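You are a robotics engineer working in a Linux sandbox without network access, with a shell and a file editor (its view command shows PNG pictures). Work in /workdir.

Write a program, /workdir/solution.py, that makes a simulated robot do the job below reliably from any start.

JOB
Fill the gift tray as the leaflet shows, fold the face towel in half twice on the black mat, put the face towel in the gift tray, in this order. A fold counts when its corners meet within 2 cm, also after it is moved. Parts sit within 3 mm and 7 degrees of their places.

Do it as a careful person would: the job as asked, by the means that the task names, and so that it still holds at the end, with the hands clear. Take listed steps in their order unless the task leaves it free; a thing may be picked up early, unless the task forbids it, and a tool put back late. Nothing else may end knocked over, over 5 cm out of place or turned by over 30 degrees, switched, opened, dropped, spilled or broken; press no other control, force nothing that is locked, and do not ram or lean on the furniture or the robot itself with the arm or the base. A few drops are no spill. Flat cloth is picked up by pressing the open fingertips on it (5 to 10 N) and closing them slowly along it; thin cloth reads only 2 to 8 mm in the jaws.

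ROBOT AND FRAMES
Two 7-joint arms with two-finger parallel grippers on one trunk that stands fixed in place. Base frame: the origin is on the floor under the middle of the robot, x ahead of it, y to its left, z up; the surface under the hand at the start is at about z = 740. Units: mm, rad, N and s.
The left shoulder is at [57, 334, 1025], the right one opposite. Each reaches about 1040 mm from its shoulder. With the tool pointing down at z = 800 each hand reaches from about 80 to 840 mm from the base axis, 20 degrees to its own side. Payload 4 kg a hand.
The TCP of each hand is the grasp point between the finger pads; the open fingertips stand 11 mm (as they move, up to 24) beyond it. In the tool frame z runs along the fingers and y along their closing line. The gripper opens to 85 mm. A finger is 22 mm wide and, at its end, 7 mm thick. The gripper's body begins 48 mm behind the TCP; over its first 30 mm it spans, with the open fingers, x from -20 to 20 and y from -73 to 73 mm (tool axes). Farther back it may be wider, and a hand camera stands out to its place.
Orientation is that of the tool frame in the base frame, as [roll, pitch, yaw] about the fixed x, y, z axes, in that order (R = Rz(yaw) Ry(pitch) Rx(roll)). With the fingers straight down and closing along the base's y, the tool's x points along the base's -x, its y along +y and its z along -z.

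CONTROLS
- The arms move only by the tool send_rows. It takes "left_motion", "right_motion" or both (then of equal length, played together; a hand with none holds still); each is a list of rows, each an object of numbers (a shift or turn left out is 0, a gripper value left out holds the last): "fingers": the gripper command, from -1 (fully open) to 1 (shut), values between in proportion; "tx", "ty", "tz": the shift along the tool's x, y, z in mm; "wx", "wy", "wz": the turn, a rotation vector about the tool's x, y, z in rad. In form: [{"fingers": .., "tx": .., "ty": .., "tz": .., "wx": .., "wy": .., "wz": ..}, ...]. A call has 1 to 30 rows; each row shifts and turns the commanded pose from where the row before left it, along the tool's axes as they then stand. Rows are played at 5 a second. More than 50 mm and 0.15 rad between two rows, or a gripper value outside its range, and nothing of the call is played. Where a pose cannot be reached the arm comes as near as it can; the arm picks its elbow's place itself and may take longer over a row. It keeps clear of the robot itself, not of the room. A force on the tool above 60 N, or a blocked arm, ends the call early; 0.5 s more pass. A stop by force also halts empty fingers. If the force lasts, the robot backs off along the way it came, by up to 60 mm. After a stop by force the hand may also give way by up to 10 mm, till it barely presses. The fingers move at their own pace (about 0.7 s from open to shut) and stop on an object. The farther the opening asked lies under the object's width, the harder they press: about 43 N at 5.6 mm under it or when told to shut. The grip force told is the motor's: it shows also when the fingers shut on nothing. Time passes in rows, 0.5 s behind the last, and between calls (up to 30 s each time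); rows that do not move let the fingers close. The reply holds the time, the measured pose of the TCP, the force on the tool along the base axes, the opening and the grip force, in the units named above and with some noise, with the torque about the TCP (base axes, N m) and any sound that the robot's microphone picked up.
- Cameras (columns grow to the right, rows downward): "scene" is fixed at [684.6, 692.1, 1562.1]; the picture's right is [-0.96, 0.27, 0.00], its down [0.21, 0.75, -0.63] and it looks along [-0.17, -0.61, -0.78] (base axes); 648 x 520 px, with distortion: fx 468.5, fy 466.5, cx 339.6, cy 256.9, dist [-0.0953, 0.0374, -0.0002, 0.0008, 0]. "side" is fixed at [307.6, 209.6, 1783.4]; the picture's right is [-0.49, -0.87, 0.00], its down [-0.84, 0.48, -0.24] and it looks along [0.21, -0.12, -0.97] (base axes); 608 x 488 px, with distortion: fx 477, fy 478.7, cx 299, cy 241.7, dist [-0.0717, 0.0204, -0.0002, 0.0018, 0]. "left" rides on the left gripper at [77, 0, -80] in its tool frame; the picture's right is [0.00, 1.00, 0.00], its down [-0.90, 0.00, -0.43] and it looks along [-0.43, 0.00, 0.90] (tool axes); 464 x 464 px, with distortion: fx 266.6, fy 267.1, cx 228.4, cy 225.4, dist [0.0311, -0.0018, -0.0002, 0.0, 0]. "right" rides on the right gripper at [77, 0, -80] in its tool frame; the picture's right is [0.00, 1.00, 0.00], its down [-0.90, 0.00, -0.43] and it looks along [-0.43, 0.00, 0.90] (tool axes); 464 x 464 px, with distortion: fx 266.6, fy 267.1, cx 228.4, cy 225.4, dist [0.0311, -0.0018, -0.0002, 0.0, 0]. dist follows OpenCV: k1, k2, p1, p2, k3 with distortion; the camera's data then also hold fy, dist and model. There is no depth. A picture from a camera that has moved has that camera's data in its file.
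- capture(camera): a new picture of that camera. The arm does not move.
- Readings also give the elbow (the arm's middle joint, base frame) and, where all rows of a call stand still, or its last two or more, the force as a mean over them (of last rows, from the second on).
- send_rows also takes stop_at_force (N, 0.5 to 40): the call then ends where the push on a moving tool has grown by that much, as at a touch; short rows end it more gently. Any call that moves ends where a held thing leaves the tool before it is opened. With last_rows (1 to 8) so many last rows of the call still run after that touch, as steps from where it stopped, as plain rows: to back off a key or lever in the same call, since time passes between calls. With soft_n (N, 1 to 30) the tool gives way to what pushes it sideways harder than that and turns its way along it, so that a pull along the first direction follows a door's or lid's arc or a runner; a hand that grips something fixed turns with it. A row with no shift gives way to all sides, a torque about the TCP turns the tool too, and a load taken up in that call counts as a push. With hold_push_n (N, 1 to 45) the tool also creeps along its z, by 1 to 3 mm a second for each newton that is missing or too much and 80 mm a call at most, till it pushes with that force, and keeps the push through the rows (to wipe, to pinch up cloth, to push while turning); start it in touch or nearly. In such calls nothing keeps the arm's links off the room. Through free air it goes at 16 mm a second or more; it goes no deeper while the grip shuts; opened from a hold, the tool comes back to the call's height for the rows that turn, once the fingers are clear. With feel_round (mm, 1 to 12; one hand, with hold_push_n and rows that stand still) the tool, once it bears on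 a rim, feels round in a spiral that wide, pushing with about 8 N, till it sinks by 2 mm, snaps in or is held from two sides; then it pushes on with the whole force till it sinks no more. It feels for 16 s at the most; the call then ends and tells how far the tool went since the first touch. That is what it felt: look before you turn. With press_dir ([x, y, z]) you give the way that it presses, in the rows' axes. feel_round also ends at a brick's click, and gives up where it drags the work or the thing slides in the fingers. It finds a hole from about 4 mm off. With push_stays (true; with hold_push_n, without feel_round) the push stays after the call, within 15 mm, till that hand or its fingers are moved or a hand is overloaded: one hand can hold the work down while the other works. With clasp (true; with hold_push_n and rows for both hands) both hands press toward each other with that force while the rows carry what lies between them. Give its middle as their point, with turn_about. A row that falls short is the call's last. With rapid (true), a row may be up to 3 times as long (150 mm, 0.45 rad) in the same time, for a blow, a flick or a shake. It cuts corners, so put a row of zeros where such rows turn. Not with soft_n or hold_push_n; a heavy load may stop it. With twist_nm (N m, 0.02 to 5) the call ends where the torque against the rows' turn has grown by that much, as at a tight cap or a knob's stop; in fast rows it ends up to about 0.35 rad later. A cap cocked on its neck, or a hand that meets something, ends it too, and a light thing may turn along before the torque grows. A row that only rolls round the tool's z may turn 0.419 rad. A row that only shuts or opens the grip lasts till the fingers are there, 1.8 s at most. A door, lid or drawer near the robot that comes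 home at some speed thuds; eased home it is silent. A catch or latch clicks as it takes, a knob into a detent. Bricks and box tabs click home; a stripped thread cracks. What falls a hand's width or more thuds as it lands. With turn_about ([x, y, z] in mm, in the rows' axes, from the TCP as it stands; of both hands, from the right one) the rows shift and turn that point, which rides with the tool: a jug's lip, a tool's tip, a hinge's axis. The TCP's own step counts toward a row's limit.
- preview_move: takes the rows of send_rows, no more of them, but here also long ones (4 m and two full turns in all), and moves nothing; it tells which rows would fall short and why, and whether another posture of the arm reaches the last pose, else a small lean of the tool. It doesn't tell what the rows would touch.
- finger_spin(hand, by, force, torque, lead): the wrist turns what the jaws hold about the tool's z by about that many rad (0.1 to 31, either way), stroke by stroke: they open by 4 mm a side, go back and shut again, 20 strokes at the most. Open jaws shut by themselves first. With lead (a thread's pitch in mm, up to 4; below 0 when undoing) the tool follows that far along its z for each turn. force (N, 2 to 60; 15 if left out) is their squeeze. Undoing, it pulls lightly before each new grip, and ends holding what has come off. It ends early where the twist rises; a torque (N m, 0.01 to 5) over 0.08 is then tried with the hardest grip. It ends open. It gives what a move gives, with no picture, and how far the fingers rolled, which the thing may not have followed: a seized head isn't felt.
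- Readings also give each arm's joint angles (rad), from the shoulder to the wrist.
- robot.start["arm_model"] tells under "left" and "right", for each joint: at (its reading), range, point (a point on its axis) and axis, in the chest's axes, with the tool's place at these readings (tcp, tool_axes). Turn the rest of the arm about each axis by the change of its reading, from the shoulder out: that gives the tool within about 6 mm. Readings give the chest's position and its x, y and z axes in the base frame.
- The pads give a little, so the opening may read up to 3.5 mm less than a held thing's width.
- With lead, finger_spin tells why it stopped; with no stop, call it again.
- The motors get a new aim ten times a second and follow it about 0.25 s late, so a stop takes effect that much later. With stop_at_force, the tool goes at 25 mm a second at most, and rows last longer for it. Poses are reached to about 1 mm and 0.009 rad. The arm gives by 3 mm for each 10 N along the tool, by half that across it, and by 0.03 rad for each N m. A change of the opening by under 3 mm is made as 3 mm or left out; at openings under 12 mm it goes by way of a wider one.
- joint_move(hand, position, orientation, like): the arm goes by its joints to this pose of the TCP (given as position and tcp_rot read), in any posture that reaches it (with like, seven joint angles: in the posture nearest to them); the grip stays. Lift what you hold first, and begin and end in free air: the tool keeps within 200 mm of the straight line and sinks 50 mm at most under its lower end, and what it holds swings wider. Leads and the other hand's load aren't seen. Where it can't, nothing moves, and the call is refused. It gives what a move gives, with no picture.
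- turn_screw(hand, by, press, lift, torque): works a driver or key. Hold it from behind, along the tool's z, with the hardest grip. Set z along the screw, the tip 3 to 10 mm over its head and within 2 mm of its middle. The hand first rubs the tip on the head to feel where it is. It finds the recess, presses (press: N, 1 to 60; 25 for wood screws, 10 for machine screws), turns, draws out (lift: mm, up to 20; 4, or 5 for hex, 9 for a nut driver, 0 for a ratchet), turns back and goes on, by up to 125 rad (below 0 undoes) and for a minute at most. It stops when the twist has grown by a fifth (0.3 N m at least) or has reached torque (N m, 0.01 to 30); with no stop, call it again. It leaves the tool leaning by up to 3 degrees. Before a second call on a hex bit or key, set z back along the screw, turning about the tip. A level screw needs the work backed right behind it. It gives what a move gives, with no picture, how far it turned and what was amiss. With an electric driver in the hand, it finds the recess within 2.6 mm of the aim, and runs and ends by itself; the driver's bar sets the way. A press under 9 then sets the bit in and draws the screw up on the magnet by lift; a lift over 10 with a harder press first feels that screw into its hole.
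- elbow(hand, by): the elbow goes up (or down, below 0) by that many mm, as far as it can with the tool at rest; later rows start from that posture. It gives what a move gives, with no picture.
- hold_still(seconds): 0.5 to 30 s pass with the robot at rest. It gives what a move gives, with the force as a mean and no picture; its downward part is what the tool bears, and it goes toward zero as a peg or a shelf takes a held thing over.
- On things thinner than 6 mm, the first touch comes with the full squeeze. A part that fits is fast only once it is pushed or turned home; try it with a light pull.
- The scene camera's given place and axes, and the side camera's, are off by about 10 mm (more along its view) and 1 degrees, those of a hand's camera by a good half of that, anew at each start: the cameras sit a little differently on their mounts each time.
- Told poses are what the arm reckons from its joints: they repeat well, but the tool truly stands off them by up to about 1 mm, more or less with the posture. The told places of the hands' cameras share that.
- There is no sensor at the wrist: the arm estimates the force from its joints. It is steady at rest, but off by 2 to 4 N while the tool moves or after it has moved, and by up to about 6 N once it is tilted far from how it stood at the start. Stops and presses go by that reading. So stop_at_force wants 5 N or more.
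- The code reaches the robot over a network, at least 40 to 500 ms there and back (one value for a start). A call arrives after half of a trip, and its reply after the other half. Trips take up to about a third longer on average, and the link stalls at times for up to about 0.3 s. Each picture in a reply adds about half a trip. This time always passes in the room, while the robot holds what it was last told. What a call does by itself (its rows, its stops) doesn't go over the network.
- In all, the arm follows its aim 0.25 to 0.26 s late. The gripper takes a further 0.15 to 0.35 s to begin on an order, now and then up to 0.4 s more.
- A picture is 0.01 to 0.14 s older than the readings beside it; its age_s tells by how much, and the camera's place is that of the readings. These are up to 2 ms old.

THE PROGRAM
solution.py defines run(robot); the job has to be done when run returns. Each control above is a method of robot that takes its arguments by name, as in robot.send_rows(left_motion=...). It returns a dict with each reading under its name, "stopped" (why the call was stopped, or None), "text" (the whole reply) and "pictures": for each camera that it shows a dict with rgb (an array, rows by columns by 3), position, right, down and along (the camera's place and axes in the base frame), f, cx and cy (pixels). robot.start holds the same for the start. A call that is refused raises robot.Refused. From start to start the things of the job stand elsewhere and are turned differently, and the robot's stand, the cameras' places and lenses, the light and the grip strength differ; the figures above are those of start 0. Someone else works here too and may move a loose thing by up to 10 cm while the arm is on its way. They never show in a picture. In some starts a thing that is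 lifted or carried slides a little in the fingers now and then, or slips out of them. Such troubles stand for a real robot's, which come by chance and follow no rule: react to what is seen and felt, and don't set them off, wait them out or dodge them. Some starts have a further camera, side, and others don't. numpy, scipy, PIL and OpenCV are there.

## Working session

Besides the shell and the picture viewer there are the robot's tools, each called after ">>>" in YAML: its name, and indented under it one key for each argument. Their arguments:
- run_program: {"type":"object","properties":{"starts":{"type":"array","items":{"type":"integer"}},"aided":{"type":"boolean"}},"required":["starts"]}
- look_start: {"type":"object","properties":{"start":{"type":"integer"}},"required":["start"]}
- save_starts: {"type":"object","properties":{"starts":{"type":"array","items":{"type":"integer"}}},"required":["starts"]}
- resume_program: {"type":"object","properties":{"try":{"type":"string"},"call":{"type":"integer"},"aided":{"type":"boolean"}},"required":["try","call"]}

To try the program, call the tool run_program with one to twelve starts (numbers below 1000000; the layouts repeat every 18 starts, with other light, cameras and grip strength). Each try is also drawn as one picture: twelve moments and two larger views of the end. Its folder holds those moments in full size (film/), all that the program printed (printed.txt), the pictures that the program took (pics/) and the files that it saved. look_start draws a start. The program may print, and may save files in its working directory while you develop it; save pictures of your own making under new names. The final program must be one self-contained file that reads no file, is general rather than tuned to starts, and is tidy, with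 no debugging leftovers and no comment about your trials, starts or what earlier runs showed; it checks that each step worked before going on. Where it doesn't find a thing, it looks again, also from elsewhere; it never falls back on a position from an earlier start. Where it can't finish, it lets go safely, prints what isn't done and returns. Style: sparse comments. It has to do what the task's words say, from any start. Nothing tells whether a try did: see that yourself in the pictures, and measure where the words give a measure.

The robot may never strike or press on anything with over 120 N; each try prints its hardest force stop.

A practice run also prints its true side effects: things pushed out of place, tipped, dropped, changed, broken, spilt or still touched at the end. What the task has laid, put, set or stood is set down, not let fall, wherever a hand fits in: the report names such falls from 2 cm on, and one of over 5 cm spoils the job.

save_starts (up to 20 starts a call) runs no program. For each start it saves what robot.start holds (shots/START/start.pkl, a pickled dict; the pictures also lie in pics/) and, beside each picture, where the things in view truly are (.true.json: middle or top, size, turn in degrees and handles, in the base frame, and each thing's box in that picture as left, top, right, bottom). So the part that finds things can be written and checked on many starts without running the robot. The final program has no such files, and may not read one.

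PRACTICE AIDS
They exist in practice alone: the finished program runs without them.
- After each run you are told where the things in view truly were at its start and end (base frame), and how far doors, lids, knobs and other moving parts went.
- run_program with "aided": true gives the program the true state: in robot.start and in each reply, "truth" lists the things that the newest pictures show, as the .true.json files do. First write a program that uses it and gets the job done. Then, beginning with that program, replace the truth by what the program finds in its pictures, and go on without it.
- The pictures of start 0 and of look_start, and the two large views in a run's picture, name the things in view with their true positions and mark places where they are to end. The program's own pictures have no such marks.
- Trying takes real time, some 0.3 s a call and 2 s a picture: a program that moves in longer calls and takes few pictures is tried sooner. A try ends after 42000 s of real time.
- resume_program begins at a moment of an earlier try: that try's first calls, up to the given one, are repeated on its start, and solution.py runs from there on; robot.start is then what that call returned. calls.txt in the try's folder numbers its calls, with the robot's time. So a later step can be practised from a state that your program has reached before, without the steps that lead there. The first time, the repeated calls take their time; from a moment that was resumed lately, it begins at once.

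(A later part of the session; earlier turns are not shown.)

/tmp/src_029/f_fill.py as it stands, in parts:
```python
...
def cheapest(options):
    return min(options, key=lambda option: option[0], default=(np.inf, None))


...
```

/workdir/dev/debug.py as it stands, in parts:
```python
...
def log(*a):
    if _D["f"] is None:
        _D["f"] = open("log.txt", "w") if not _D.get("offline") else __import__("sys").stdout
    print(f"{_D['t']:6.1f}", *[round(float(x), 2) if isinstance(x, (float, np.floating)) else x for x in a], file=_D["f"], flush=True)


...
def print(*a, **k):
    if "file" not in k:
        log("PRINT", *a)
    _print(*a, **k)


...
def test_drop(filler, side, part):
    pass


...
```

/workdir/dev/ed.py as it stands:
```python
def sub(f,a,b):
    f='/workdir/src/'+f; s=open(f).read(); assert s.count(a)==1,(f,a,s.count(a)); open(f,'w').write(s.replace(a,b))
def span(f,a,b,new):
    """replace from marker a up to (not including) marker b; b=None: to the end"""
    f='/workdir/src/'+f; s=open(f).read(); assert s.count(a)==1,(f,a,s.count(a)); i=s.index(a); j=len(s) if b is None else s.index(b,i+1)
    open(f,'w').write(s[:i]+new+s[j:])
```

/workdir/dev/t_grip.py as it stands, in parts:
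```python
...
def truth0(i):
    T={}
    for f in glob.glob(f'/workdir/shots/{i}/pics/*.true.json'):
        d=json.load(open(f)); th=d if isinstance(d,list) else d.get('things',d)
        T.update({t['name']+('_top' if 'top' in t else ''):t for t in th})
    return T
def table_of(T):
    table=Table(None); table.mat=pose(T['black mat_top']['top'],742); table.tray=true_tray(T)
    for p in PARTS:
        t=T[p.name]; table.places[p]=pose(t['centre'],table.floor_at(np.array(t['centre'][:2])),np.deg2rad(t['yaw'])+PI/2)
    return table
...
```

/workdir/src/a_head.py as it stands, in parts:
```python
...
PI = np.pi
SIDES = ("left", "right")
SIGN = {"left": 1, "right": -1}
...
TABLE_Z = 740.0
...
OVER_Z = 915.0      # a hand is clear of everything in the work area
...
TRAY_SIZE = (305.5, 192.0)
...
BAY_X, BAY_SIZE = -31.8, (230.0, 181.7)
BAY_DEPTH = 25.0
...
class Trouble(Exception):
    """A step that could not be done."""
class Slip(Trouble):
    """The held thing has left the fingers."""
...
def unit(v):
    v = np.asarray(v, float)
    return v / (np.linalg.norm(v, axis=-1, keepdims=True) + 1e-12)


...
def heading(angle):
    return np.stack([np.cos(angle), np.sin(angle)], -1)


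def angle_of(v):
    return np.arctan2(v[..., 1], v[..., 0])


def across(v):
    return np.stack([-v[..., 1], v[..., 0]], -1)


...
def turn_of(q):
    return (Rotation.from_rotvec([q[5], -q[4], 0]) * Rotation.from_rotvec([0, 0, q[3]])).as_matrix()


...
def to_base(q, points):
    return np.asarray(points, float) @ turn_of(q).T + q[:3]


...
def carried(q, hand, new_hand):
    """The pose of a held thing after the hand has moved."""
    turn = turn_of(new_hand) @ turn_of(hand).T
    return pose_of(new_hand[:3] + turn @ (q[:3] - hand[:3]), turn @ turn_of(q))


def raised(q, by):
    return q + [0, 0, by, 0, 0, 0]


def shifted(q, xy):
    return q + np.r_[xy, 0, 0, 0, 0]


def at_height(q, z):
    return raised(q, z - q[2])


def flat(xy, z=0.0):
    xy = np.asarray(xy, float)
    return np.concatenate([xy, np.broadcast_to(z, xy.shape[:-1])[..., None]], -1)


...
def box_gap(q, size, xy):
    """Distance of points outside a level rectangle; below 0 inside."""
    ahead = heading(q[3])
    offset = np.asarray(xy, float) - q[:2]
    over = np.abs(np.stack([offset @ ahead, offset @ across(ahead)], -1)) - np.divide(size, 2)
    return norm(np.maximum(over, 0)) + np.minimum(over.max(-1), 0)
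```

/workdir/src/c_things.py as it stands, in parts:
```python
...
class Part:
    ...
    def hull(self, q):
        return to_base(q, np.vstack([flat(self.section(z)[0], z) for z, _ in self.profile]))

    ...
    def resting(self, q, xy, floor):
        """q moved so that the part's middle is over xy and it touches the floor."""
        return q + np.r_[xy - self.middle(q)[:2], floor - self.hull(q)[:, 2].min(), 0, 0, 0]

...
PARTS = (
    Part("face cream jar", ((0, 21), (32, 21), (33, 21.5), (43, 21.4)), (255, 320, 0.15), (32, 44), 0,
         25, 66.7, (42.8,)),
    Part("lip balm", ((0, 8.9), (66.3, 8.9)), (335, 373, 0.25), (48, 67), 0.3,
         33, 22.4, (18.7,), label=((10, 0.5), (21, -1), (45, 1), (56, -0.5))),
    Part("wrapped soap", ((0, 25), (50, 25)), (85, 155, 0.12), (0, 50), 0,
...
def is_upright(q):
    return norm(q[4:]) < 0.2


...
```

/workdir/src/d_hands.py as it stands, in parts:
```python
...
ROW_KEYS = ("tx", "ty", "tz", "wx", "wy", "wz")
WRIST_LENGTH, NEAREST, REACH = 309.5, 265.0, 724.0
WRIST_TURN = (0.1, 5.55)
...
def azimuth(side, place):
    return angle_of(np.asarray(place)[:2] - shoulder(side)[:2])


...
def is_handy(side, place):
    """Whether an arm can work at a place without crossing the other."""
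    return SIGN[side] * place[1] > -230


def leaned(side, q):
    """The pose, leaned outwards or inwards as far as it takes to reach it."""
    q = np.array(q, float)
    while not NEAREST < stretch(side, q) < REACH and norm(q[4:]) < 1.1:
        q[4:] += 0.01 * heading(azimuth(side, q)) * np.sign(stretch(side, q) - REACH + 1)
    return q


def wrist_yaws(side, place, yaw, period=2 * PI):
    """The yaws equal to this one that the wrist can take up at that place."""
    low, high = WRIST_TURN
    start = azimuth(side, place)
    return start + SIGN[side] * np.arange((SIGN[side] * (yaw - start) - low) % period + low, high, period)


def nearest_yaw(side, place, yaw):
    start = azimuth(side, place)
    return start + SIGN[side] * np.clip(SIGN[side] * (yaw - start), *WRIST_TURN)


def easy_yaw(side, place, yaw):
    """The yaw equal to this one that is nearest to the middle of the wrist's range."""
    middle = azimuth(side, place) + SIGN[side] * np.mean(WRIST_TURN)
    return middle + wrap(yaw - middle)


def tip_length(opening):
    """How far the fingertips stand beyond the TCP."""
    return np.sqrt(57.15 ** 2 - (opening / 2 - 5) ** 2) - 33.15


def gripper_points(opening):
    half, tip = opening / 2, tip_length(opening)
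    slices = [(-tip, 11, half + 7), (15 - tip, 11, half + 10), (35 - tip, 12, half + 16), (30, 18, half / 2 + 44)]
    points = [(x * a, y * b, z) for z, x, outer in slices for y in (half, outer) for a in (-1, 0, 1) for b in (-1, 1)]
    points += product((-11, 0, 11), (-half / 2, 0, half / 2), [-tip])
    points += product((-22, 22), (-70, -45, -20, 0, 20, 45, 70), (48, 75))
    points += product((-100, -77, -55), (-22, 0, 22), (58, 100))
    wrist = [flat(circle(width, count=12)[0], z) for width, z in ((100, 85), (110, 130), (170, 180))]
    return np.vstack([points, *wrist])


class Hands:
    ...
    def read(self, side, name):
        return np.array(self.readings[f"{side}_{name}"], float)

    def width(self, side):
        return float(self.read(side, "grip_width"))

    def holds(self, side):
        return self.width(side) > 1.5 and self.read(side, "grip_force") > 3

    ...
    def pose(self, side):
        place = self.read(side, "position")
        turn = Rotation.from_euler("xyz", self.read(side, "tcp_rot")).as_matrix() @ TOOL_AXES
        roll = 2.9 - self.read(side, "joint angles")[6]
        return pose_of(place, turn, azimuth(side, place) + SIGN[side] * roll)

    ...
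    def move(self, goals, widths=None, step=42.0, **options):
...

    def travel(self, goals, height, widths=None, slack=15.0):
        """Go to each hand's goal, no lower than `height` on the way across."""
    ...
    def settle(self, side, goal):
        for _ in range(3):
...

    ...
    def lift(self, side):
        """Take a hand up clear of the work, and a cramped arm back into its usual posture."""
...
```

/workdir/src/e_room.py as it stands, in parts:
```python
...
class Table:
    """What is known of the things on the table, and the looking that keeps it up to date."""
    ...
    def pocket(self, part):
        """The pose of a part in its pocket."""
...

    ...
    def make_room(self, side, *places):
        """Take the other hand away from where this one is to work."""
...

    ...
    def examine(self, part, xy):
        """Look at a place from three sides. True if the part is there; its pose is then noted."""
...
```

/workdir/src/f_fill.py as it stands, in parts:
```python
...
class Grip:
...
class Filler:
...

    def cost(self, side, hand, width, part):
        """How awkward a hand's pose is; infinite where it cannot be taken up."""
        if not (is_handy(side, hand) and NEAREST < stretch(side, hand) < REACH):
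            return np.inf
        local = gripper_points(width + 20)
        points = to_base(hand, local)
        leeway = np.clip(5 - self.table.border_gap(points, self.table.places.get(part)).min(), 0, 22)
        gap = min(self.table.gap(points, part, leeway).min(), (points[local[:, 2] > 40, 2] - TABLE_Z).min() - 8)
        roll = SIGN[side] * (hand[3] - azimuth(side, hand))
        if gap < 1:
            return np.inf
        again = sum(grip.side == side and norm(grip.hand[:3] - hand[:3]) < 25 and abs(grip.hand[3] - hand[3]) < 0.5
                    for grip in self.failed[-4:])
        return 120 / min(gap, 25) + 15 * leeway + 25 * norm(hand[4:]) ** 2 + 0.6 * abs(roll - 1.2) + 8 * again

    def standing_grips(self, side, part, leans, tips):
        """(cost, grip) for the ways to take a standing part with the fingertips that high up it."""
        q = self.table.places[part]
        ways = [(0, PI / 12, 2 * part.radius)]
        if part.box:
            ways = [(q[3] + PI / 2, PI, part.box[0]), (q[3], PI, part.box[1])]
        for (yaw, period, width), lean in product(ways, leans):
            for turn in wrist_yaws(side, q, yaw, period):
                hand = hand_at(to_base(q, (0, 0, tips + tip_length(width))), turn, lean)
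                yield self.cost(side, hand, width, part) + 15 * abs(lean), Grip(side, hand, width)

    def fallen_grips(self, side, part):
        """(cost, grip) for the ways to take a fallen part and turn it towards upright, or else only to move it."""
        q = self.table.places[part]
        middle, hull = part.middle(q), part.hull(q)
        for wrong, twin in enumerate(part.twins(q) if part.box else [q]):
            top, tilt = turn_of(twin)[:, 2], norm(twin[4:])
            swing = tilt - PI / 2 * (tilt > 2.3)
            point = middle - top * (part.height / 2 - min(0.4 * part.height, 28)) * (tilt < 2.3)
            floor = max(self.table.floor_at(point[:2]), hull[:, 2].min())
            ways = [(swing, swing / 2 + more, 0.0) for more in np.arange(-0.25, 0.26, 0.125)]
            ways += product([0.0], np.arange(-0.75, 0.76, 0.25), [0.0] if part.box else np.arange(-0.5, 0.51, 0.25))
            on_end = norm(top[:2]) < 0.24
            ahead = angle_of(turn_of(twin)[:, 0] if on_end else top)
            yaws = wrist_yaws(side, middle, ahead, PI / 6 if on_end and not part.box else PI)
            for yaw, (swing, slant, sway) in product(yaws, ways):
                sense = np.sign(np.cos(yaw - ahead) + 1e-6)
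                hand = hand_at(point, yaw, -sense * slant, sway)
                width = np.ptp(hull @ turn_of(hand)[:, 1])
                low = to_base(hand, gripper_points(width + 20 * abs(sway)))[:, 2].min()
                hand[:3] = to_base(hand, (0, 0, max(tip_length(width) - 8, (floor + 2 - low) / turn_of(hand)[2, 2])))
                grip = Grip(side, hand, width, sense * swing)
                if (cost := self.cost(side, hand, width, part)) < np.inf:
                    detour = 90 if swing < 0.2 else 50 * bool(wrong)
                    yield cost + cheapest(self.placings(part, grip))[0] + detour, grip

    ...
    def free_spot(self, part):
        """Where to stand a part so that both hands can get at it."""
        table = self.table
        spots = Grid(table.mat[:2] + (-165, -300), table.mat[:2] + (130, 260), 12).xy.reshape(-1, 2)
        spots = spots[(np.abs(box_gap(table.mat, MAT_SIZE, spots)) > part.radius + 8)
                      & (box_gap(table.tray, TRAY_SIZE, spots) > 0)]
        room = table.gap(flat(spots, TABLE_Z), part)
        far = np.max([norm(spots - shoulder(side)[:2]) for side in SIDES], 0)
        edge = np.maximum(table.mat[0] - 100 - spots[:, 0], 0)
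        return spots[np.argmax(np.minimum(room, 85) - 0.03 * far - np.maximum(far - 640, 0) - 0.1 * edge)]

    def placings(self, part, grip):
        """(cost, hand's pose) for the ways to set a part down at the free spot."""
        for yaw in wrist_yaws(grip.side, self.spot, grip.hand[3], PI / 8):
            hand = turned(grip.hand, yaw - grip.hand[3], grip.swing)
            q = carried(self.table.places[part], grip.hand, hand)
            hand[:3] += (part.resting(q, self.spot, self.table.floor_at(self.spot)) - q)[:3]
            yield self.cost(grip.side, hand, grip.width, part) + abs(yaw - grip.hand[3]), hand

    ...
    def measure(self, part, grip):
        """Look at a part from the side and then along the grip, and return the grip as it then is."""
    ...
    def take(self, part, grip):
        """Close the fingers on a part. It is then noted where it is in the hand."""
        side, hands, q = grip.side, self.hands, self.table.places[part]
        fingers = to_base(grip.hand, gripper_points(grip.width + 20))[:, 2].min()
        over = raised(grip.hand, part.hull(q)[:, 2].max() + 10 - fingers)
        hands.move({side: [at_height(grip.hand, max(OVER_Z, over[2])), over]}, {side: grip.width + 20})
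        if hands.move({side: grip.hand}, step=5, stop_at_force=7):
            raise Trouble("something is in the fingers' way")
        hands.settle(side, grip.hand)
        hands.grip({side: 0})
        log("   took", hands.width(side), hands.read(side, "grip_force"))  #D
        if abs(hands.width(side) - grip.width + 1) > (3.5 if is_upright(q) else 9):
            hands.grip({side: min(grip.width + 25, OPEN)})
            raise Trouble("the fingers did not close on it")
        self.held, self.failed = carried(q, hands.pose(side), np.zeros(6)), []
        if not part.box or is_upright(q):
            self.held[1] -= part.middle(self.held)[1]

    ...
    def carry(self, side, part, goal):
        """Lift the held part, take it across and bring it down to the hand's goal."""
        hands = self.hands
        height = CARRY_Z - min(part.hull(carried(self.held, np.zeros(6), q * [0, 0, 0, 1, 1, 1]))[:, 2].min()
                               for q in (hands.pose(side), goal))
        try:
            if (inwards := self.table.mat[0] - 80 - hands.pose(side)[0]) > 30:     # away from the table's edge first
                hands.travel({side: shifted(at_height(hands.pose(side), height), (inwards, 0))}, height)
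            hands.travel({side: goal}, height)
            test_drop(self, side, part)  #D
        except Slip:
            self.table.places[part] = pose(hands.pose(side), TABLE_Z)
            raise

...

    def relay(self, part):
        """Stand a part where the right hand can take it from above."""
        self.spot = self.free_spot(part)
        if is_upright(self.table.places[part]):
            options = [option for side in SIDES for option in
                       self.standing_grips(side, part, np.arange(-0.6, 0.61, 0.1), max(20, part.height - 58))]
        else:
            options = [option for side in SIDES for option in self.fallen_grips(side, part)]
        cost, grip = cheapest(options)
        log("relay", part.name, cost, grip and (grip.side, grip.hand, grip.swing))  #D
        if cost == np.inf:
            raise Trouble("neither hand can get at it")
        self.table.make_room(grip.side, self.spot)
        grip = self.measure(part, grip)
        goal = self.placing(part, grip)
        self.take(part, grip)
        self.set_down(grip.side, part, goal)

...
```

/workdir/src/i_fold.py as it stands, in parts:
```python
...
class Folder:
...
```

```bash
cd /workdir && grep -l "neither hand" runs/*/printed.txt | head; python - <<'E'
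exec(open('/workdir/dev/ed.py').read())
sub('d_hands.py','points += product((-11, 0, 11), (-half / 2, 0, half / 2), [-tip])','points += product((-11, 11), np.linspace(-half, half, 13), [-tip])')
sub('f_fill.py','''    def cost(self, side, hand, width, part):''','''    def cost(self, side, hand, opening, part):''')
sub('f_fill.py','''        local = gripper_points(width + 20)''','''        local = gripper_points(opening)''')
sub('f_fill.py','yield self.cost(side, hand, width, part) + 15','yield self.cost(side, hand, width + 20, part) + 15')
sub('f_fill.py','yield self.cost(grip.side, hand, grip.width, part)','yield self.cost(grip.side, hand, grip.width + 20, part)')
sub('f_fill.py','''                hand[:3] = to_base(hand, (0, 0, max(tip_length(width) - 8, (floor + 2 - low) / turn_of(hand)[2, 2])))
                grip = Grip(side, hand, width, sense * swing)
                if (cost := self.cost(side, hand, width, part)) < np.inf:
''','''                back = turn_of(hand)[:, 2]
                past_axis = min(8, tip_length(width) - (floor + 2 - low) / back[2])
                hand[:3] += (tip_length(width) - past_axis) * back
                grip = Grip(side, hand, width, sense * swing)
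                if past_axis + 9 * abs(top @ back) > 3 and (cost := self.cost(side, hand, width + 20, part)) < np.inf:
''')
sub('f_fill.py','''                      & (box_gap(table.tray, TRAY_SIZE, spots) > 0)]''','''                      & (box_gap(table.tray, TRAY_SIZE, spots) > 0) & (np.abs(spots[:, 1]) < CROSSING - 12)]''')
sub('d_hands.py','''    return SIGN[side] * place[1] > -230''','''    return SIGN[side] * place[1] > -CROSSING''')
sub('d_hands.py','''WRIST_LENGTH, NEAREST, REACH = 309.5, 265.0, 724.0''','''WRIST_LENGTH, NEAREST, REACH, CROSSING = 309.5, 265.0, 724.0, 230.0''')
sub('f_fill.py','''        if abs(hands.width(side) - grip.width + 1) > (3.5 if is_upright(q) else 9):
''','''        if not (-4.5 if is_upright(q) else -10) < hands.width(side) - grip.width < 2.5:
''')
sub('f_fill.py','raise Trouble("the fingers did not close on it")','raise Trouble("the fingers did not close on it alone")')
sub('f_fill.py','''            test_drop(self, side, part)  #D
''','''            if not hands.holds(side):
                raise Slip("it slipped out of the fingers")
''')
span('f_fill.py','    def relay(self, part):','        self.table.make_room(grip.side, self.spot)','''    def draw_clear(self, part):
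        """Press the shut fingertips on a fallen part, and roll or slide it to where there is more room."""
        table, hands, q = self.table, self.hands, self.table.places[part]
        middle = part.middle(q)

        def room(way):
            gap = table.gap(middle + np.outer(range(6, 60, 2), flat(way)), part).min()
            return min(gap, 25) + 2 * way @ unit(self.spot - middle[:2])

        way = max(heading(angle_of(q[4:]) + np.arange(PI / 2, 2.4 * PI, PI / 4 if part.box else PI)), key=room)
        place, z = middle[:2] + (14 - part.radius) * way, part.hull(q)[:, 2].max()
        options = []
        for side in SIDES:
            for yaw in wrist_yaws(side, place, angle_of(way), PI):
                hand = leaned(side, pose(place, z + tip_length(0), yaw))
                hand[:2] -= tip_length(0) * hand[4:]
                options.append((self.cost(side, hand, 0, part), Grip(side, hand, 0)))
        cost, grip = cheapest(options)
        log("draw", part.name, cost, way, grip and (grip.side, grip.hand))  #D
        if cost == np.inf:
            raise Trouble("neither hand can get at it")
        side, over = grip.side, raised(self.measure(part, grip).hand, 12)
        hands.move({side: [at_height(over, OVER_Z), over]}, {side: 0})
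        hands.settle(side, over)
        if hands.move({side: at_height(over, middle[2] + tip_length(0))}, step=3, stop_at_force=5):
            log("   touched", hands.pose(side) - raised(over, -12), hands.read(side, "ft_force"))  #D
            hands.move({side: shifted(hands.pose(side), 40 * way)}, step=5, stop_at_force=14)
            log("   drawn", hands.pose(side) - raised(over, -12), hands.read(side, "ft_force"))  #D
        hands.lift(side)
        table.places[part] = shifted(q, 20 * way)

    def relay(self, part):
        """Stand a part where the right hand can take it from above."""
        self.spot = self.free_spot(part)
        if is_upright(self.table.places[part]):
            leans, low = np.arange(-0.6, 0.61, 0.1), max(20, part.height - 58)
            cost, grip = cheapest(option for side, tips in product(SIDES, (low, low + 8))
                                  for option in self.standing_grips(side, part, leans, tips))
        else:
            cost, grip = cheapest(option for side in SIDES for option in self.fallen_grips(side, part))
            if cost == np.inf or sum(tried.width > 0 for tried in self.failed[-2:]) == 2:
                return self.draw_clear(part)
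        log("relay", part.name, cost, grip and (grip.side, grip.hand, grip.swing))  #D
        if cost == np.inf:
            raise Trouble("neither hand can get at it")
''')
E
cat > dev/x_bay.py <<'E'
# practice for the recovery: lay each part in the bay and push it against a wall
_dropped = set()
_approach = Filler.approach
def approach(self, part):
    if part in _dropped:
        return _approach(self, part)
    _dropped.add(part)
    hands, table, side = self.hands, self.table, "right"
    rng = np.random.default_rng(int(abs(hands.mount[side][0]) * 1000) % 1000 + PARTS.index(part) * 1000)
    k = rng.choice([0, 0, 0, 1, 2, 3])
    bay = np.r_[to_base(table.tray, (BAY_X, 0, -BAY_DEPTH)), table.tray[3:]]
    out = heading(bay[3] + k * PI / 2); half = BAY_SIZE[k % 2] / 2
    along = across(out) * np.sign(across(out) @ heading(azimuth(side, bay)))
    slide = rng.choice([-1, 0, 1]) * (BAY_SIZE[1 - k % 2] / 2 - part.height / 2 - 22) * (k in (0, 2))
    xy = bay[:2] + out * (half - 75) + along * slide
    yaw = min(wrist_yaws(side, xy, angle_of(along), PI), key=lambda y: heading(y) @ along)
    hand = pose(xy, 800, yaw, 0.8 * along)
    q = carried(self.held, np.zeros(6), hand)
    hand[:3] += (part.resting(q, xy, bay[2] + 3) - q)[:3]
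    while table.gap(to_base(hand, gripper_points(60)), part).min() < 3 and hand[2] < 850:
        hand[2] += 3
    table.make_room(side, xy)
    self.carry(side, part, hand)
    hands.grip({side: hands.width(side) + 25}, 2)
    hands.lift(side)
    log("TESTDROP", part.name, k, slide, hands.pose(side))
    table.places[part] = pose(xy, TABLE_Z)
    if table.examine(part, xy):
        q = table.places[part]; mid = part.middle(q)[:2]
        gap = half - (mid - bay[:2]) @ out
        if box_gap(bay, BAY_SIZE, mid) < -13 and gap < 150:
            r = np.ptp(part.hull(q)[:, :2] @ out) / 2
            thick = part.radius if not is_upright(q) or not part.box else 10
            yaw = easy_yaw(side, mid, angle_of(out))
            yaw = nearest_yaw(side, mid, yaw)
            a = pose(mid - out * (r + 20), bay[2] + 28, yaw)
            b = pose(mid + out * (gap - thick - 11 - rng.choice([0, 0, 4, 9])), bay[2] + 28, yaw)
            hands.travel({side: raised(a, 30)}, OVER_Z, {side: 12})
            if not hands.move({side: a}, step=5, stop_at_force=6):
                hands.move({side: b}, step=3, stop_at_force=8)
            hands.lift(side)
            log("TESTPUSH", hands.pose(side))
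            table.places[part] = pose(b[:2] + out * (thick + 11), TABLE_Z)
    raise Slip("laid down for practice")
Filler.approach = approach
Folder.finish = lambda self: (_ for _ in ()).throw(Trouble("dev stop"))
E
dev/mk.sh dev/x_bay.py; awk 'length>120 && !/#D$/' src/*.py; sed -n 1,30p dev/t_grip.py; sed -n 1,12p dev/lab.py
```

```text
runs/008_start1/printed.txt
runs/008_start4/printed.txt
runs/010_start0/printed.txt
runs/030_start27/printed.txt
exec(open('/workdir/dev/lab.py').read())
def truth0(i):
    T={}
    for f in glob.glob(f'/workdir/shots/{i}/pics/*.true.json'):
        d=json.load(open(f)); th=d if isinstance(d,list) else d.get('things',d)
        T.update({t['name']+('_top' if 'top' in t else ''):t for t in th})
    return T
def table_of(T):
    table=Table(None); table.mat=pose(T['black mat_top']['top'],742); table.tray=true_tray(T)
    for p in PARTS:
        t=T[p.name]; table.places[p]=pose(t['centre'],table.floor_at(np.array(t['centre'][:2])),np.deg2rad(t['yaw'])+PI/2)
    return table
if __name__=='__main__':
  for i in range(18):
    T=truth0(i); table=table_of(T); f=Filler(table); out=[]
    for p in PARTS:
        g=f.grip_for_pocket(p)
        if g is None:
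            c,g=cheapest([o for side in SIDES for o in f.standing_grips(side,p,np.arange(-0.6,0.61,0.1),max(20,p.height-58))])
            out.append(f"{p.name[:4]} {c:.0f}{g.side[0]}/{norm(g.hand[4:]):.1f}")
        table.filled.append(p); table.places[p]=table.pocket(p)
    l=T.get('gift tray leaflet')
    print(i,out, l and ((np.array(l['centre'])[:2]-table.mat[:2]),l['yaw']))
import glob,json,os,pickle,sys,time
from itertools import combinations
for _f in sorted(glob.glob('/workdir/src/*.py')): exec(open(_f).read())
exec(open('/workdir/dev/debug.py').read()); _D['offline']=True; print=_print
np.set_printoptions(precision=2,suppress=True,linewidth=200)
def pic(f):
    p=json.load(open(f[:-4]+'.json')); p['rgb']=cv2.imread(f)[...,::-1].copy(); return p
def views(run,side,mount,sel=None,**k):
    fs=[f for f in sorted(glob.glob(f'{run}/pics/*_{side}.png')) if not os.path.basename(f).startswith('000')]
    return [View(pic(f),mount,**k) for f in (fs if sel is None else [fs[i] for i in sel])]
def bgr(v): return (np.clip(v.rgb[...,::-1],0,1)*255).astype(np.uint8)
def sheet(ims,cols,name='a'):
```

```bash
cd /workdir && cat > dev/t_bay.py <<'E'
__name__='x'; exec(open('/workdir/dev/t_grip.py').read())
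class Stop(Exception): pass
def stop(self,part,grip): raise Stop(grip)
Filler.measure=stop; Table.make_room=lambda *a:None
last=[None]
def log(*a): last[0]=a
for i in (3,2,11,9):
    T=truth0(i); table=table_of(T); f=Filler(table)
    for p in PARTS:
        out=[]; t0=time.time()
        for k,slide,g in product((0,1),(0,1),(0,9,15,22)):
            bay=np.r_[to_base(table.tray,(BAY_X,0,-BAY_DEPTH)),table.tray[3:]]
            o=heading(bay[3]+k*PI/2); al=across(o)
            xy=bay[:2]+o*(BAY_SIZE[k]/2-p.radius-g)+al*slide*(BAY_SIZE[1-k]/2-p.height/2-1)
            table.places[p]=p.resting(pose((0,0),0,angle_of(o),PI/2*al),xy,bay[2])
            try: f.relay(p)
            except Stop as s:
                gr=s.args[0]; out.append(('D' if gr.width==0 else 'S' if abs(gr.swing)>.2 else 'M')+f'{last[0][2]:.0f}')
            except Trouble: out.append('XX')
        print(i,p.name[:6],' '.join(f'{o:4s}' for o in out),round((time.time()-t0)/16,1))
        table.filled.append(p); table.places[p]=table.pocket(p)
E
python dev/t_bay.py
```

```text
3 face c M132 M124 M120 S97  M132 M127 M127 S97  M132 M124 M120 S101 M132 M128 M128 S97  0.4
3 lip ba D40  D10  D7   S97  D40  D10  D7   S97  D40  D10  D7   S104 D40  D10  D7   S100 0.1
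3 wrappe S97  S96  S96  S96  D27  D22  D22  S99  S99  S96  S95  S97  D40  D10  D8   S99  0.4
3 roll-o D40  D10  D7   S109 D40  D10  D7   S100 D40  D10  D7   S108 D40  D10  D7   S100 0.1
3 serum  D40  D10  D7   M123 D40  D10  D7   S97  D40  D10  D7   S104 D40  D10  D7   S100 0.2
2 face c M132 M124 M120 S100 M132 M127 M127 S100 M134 M126 M122 S104 M134 M129 M129 S99  0.2
2 lip ba D41  D11  D8   S101 D40  D10  D7   S101 D40  D10  D7   S102 D40  D10  D7   S99  0.1
2 wrappe M107 M105 M105 S102 D40  D10  D8   S102 S97  S95  S95  S95  D31  D31  D31  S101 0.2
2 roll-o D41  D11  D8   S107 D40  D10  D7   S103 D40  D10  D7   S107 D40  D10  D7   S99  0.1
2 serum  D41  D11  D8   M123 D40  D10  D7   S101 D40  D10  D7   S102 D40  D10  D7   S99  0.1
11 face c M132 M124 M120 S104 M132 M127 M127 S100 M132 M124 M120 S103 M132 M128 M128 S99  0.2
11 lip ba D41  D11  D7   S102 D41  D11  D7   S100 D40  D10  D7   S101 D41  D11  D7   S99  0.1
11 wrappe S97  S96  S96  S96  D30  D30  D30  S101 S97  S95  S95  S100 D30  D30  D30  S100 0.3
11 roll-o D41  D11  D7   M121 D41  D11  D7   S102 D40  D10  D7   S106 D41  D11  D7   S99  0.1
11 serum  D41  D11  D7   M123 D41  D11  D7   S100 D40  D10  D7   S101 D41  D11  D7   S99  0.1
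9 face c M132 M124 M120 S98  M132 M128 M128 S97  M134 M126 M122 M119 M135 M135 M135 M122 0.2
9 lip ba D41  D11  D7   S98  D41  D11  D8   S97  D40  D10  D7   M158 D40  D10  D7   S108 0.1
9 wrappe S97  S96  S96  S96  D30  D30  D30  S99  S101 S96  S96  S98  D27  D22  D22  M159 0.3
9 roll-o D41  D11  D7   S111 D41  D11  D8   S100 D40  D10  D7   M123 D40  D10  D7   S109 0.1
9 serum  D41  D11  D7   M123 D41  D11  D8   S97  D40  D10  D7   M125 D40  D10  D7   S120 0.1
```

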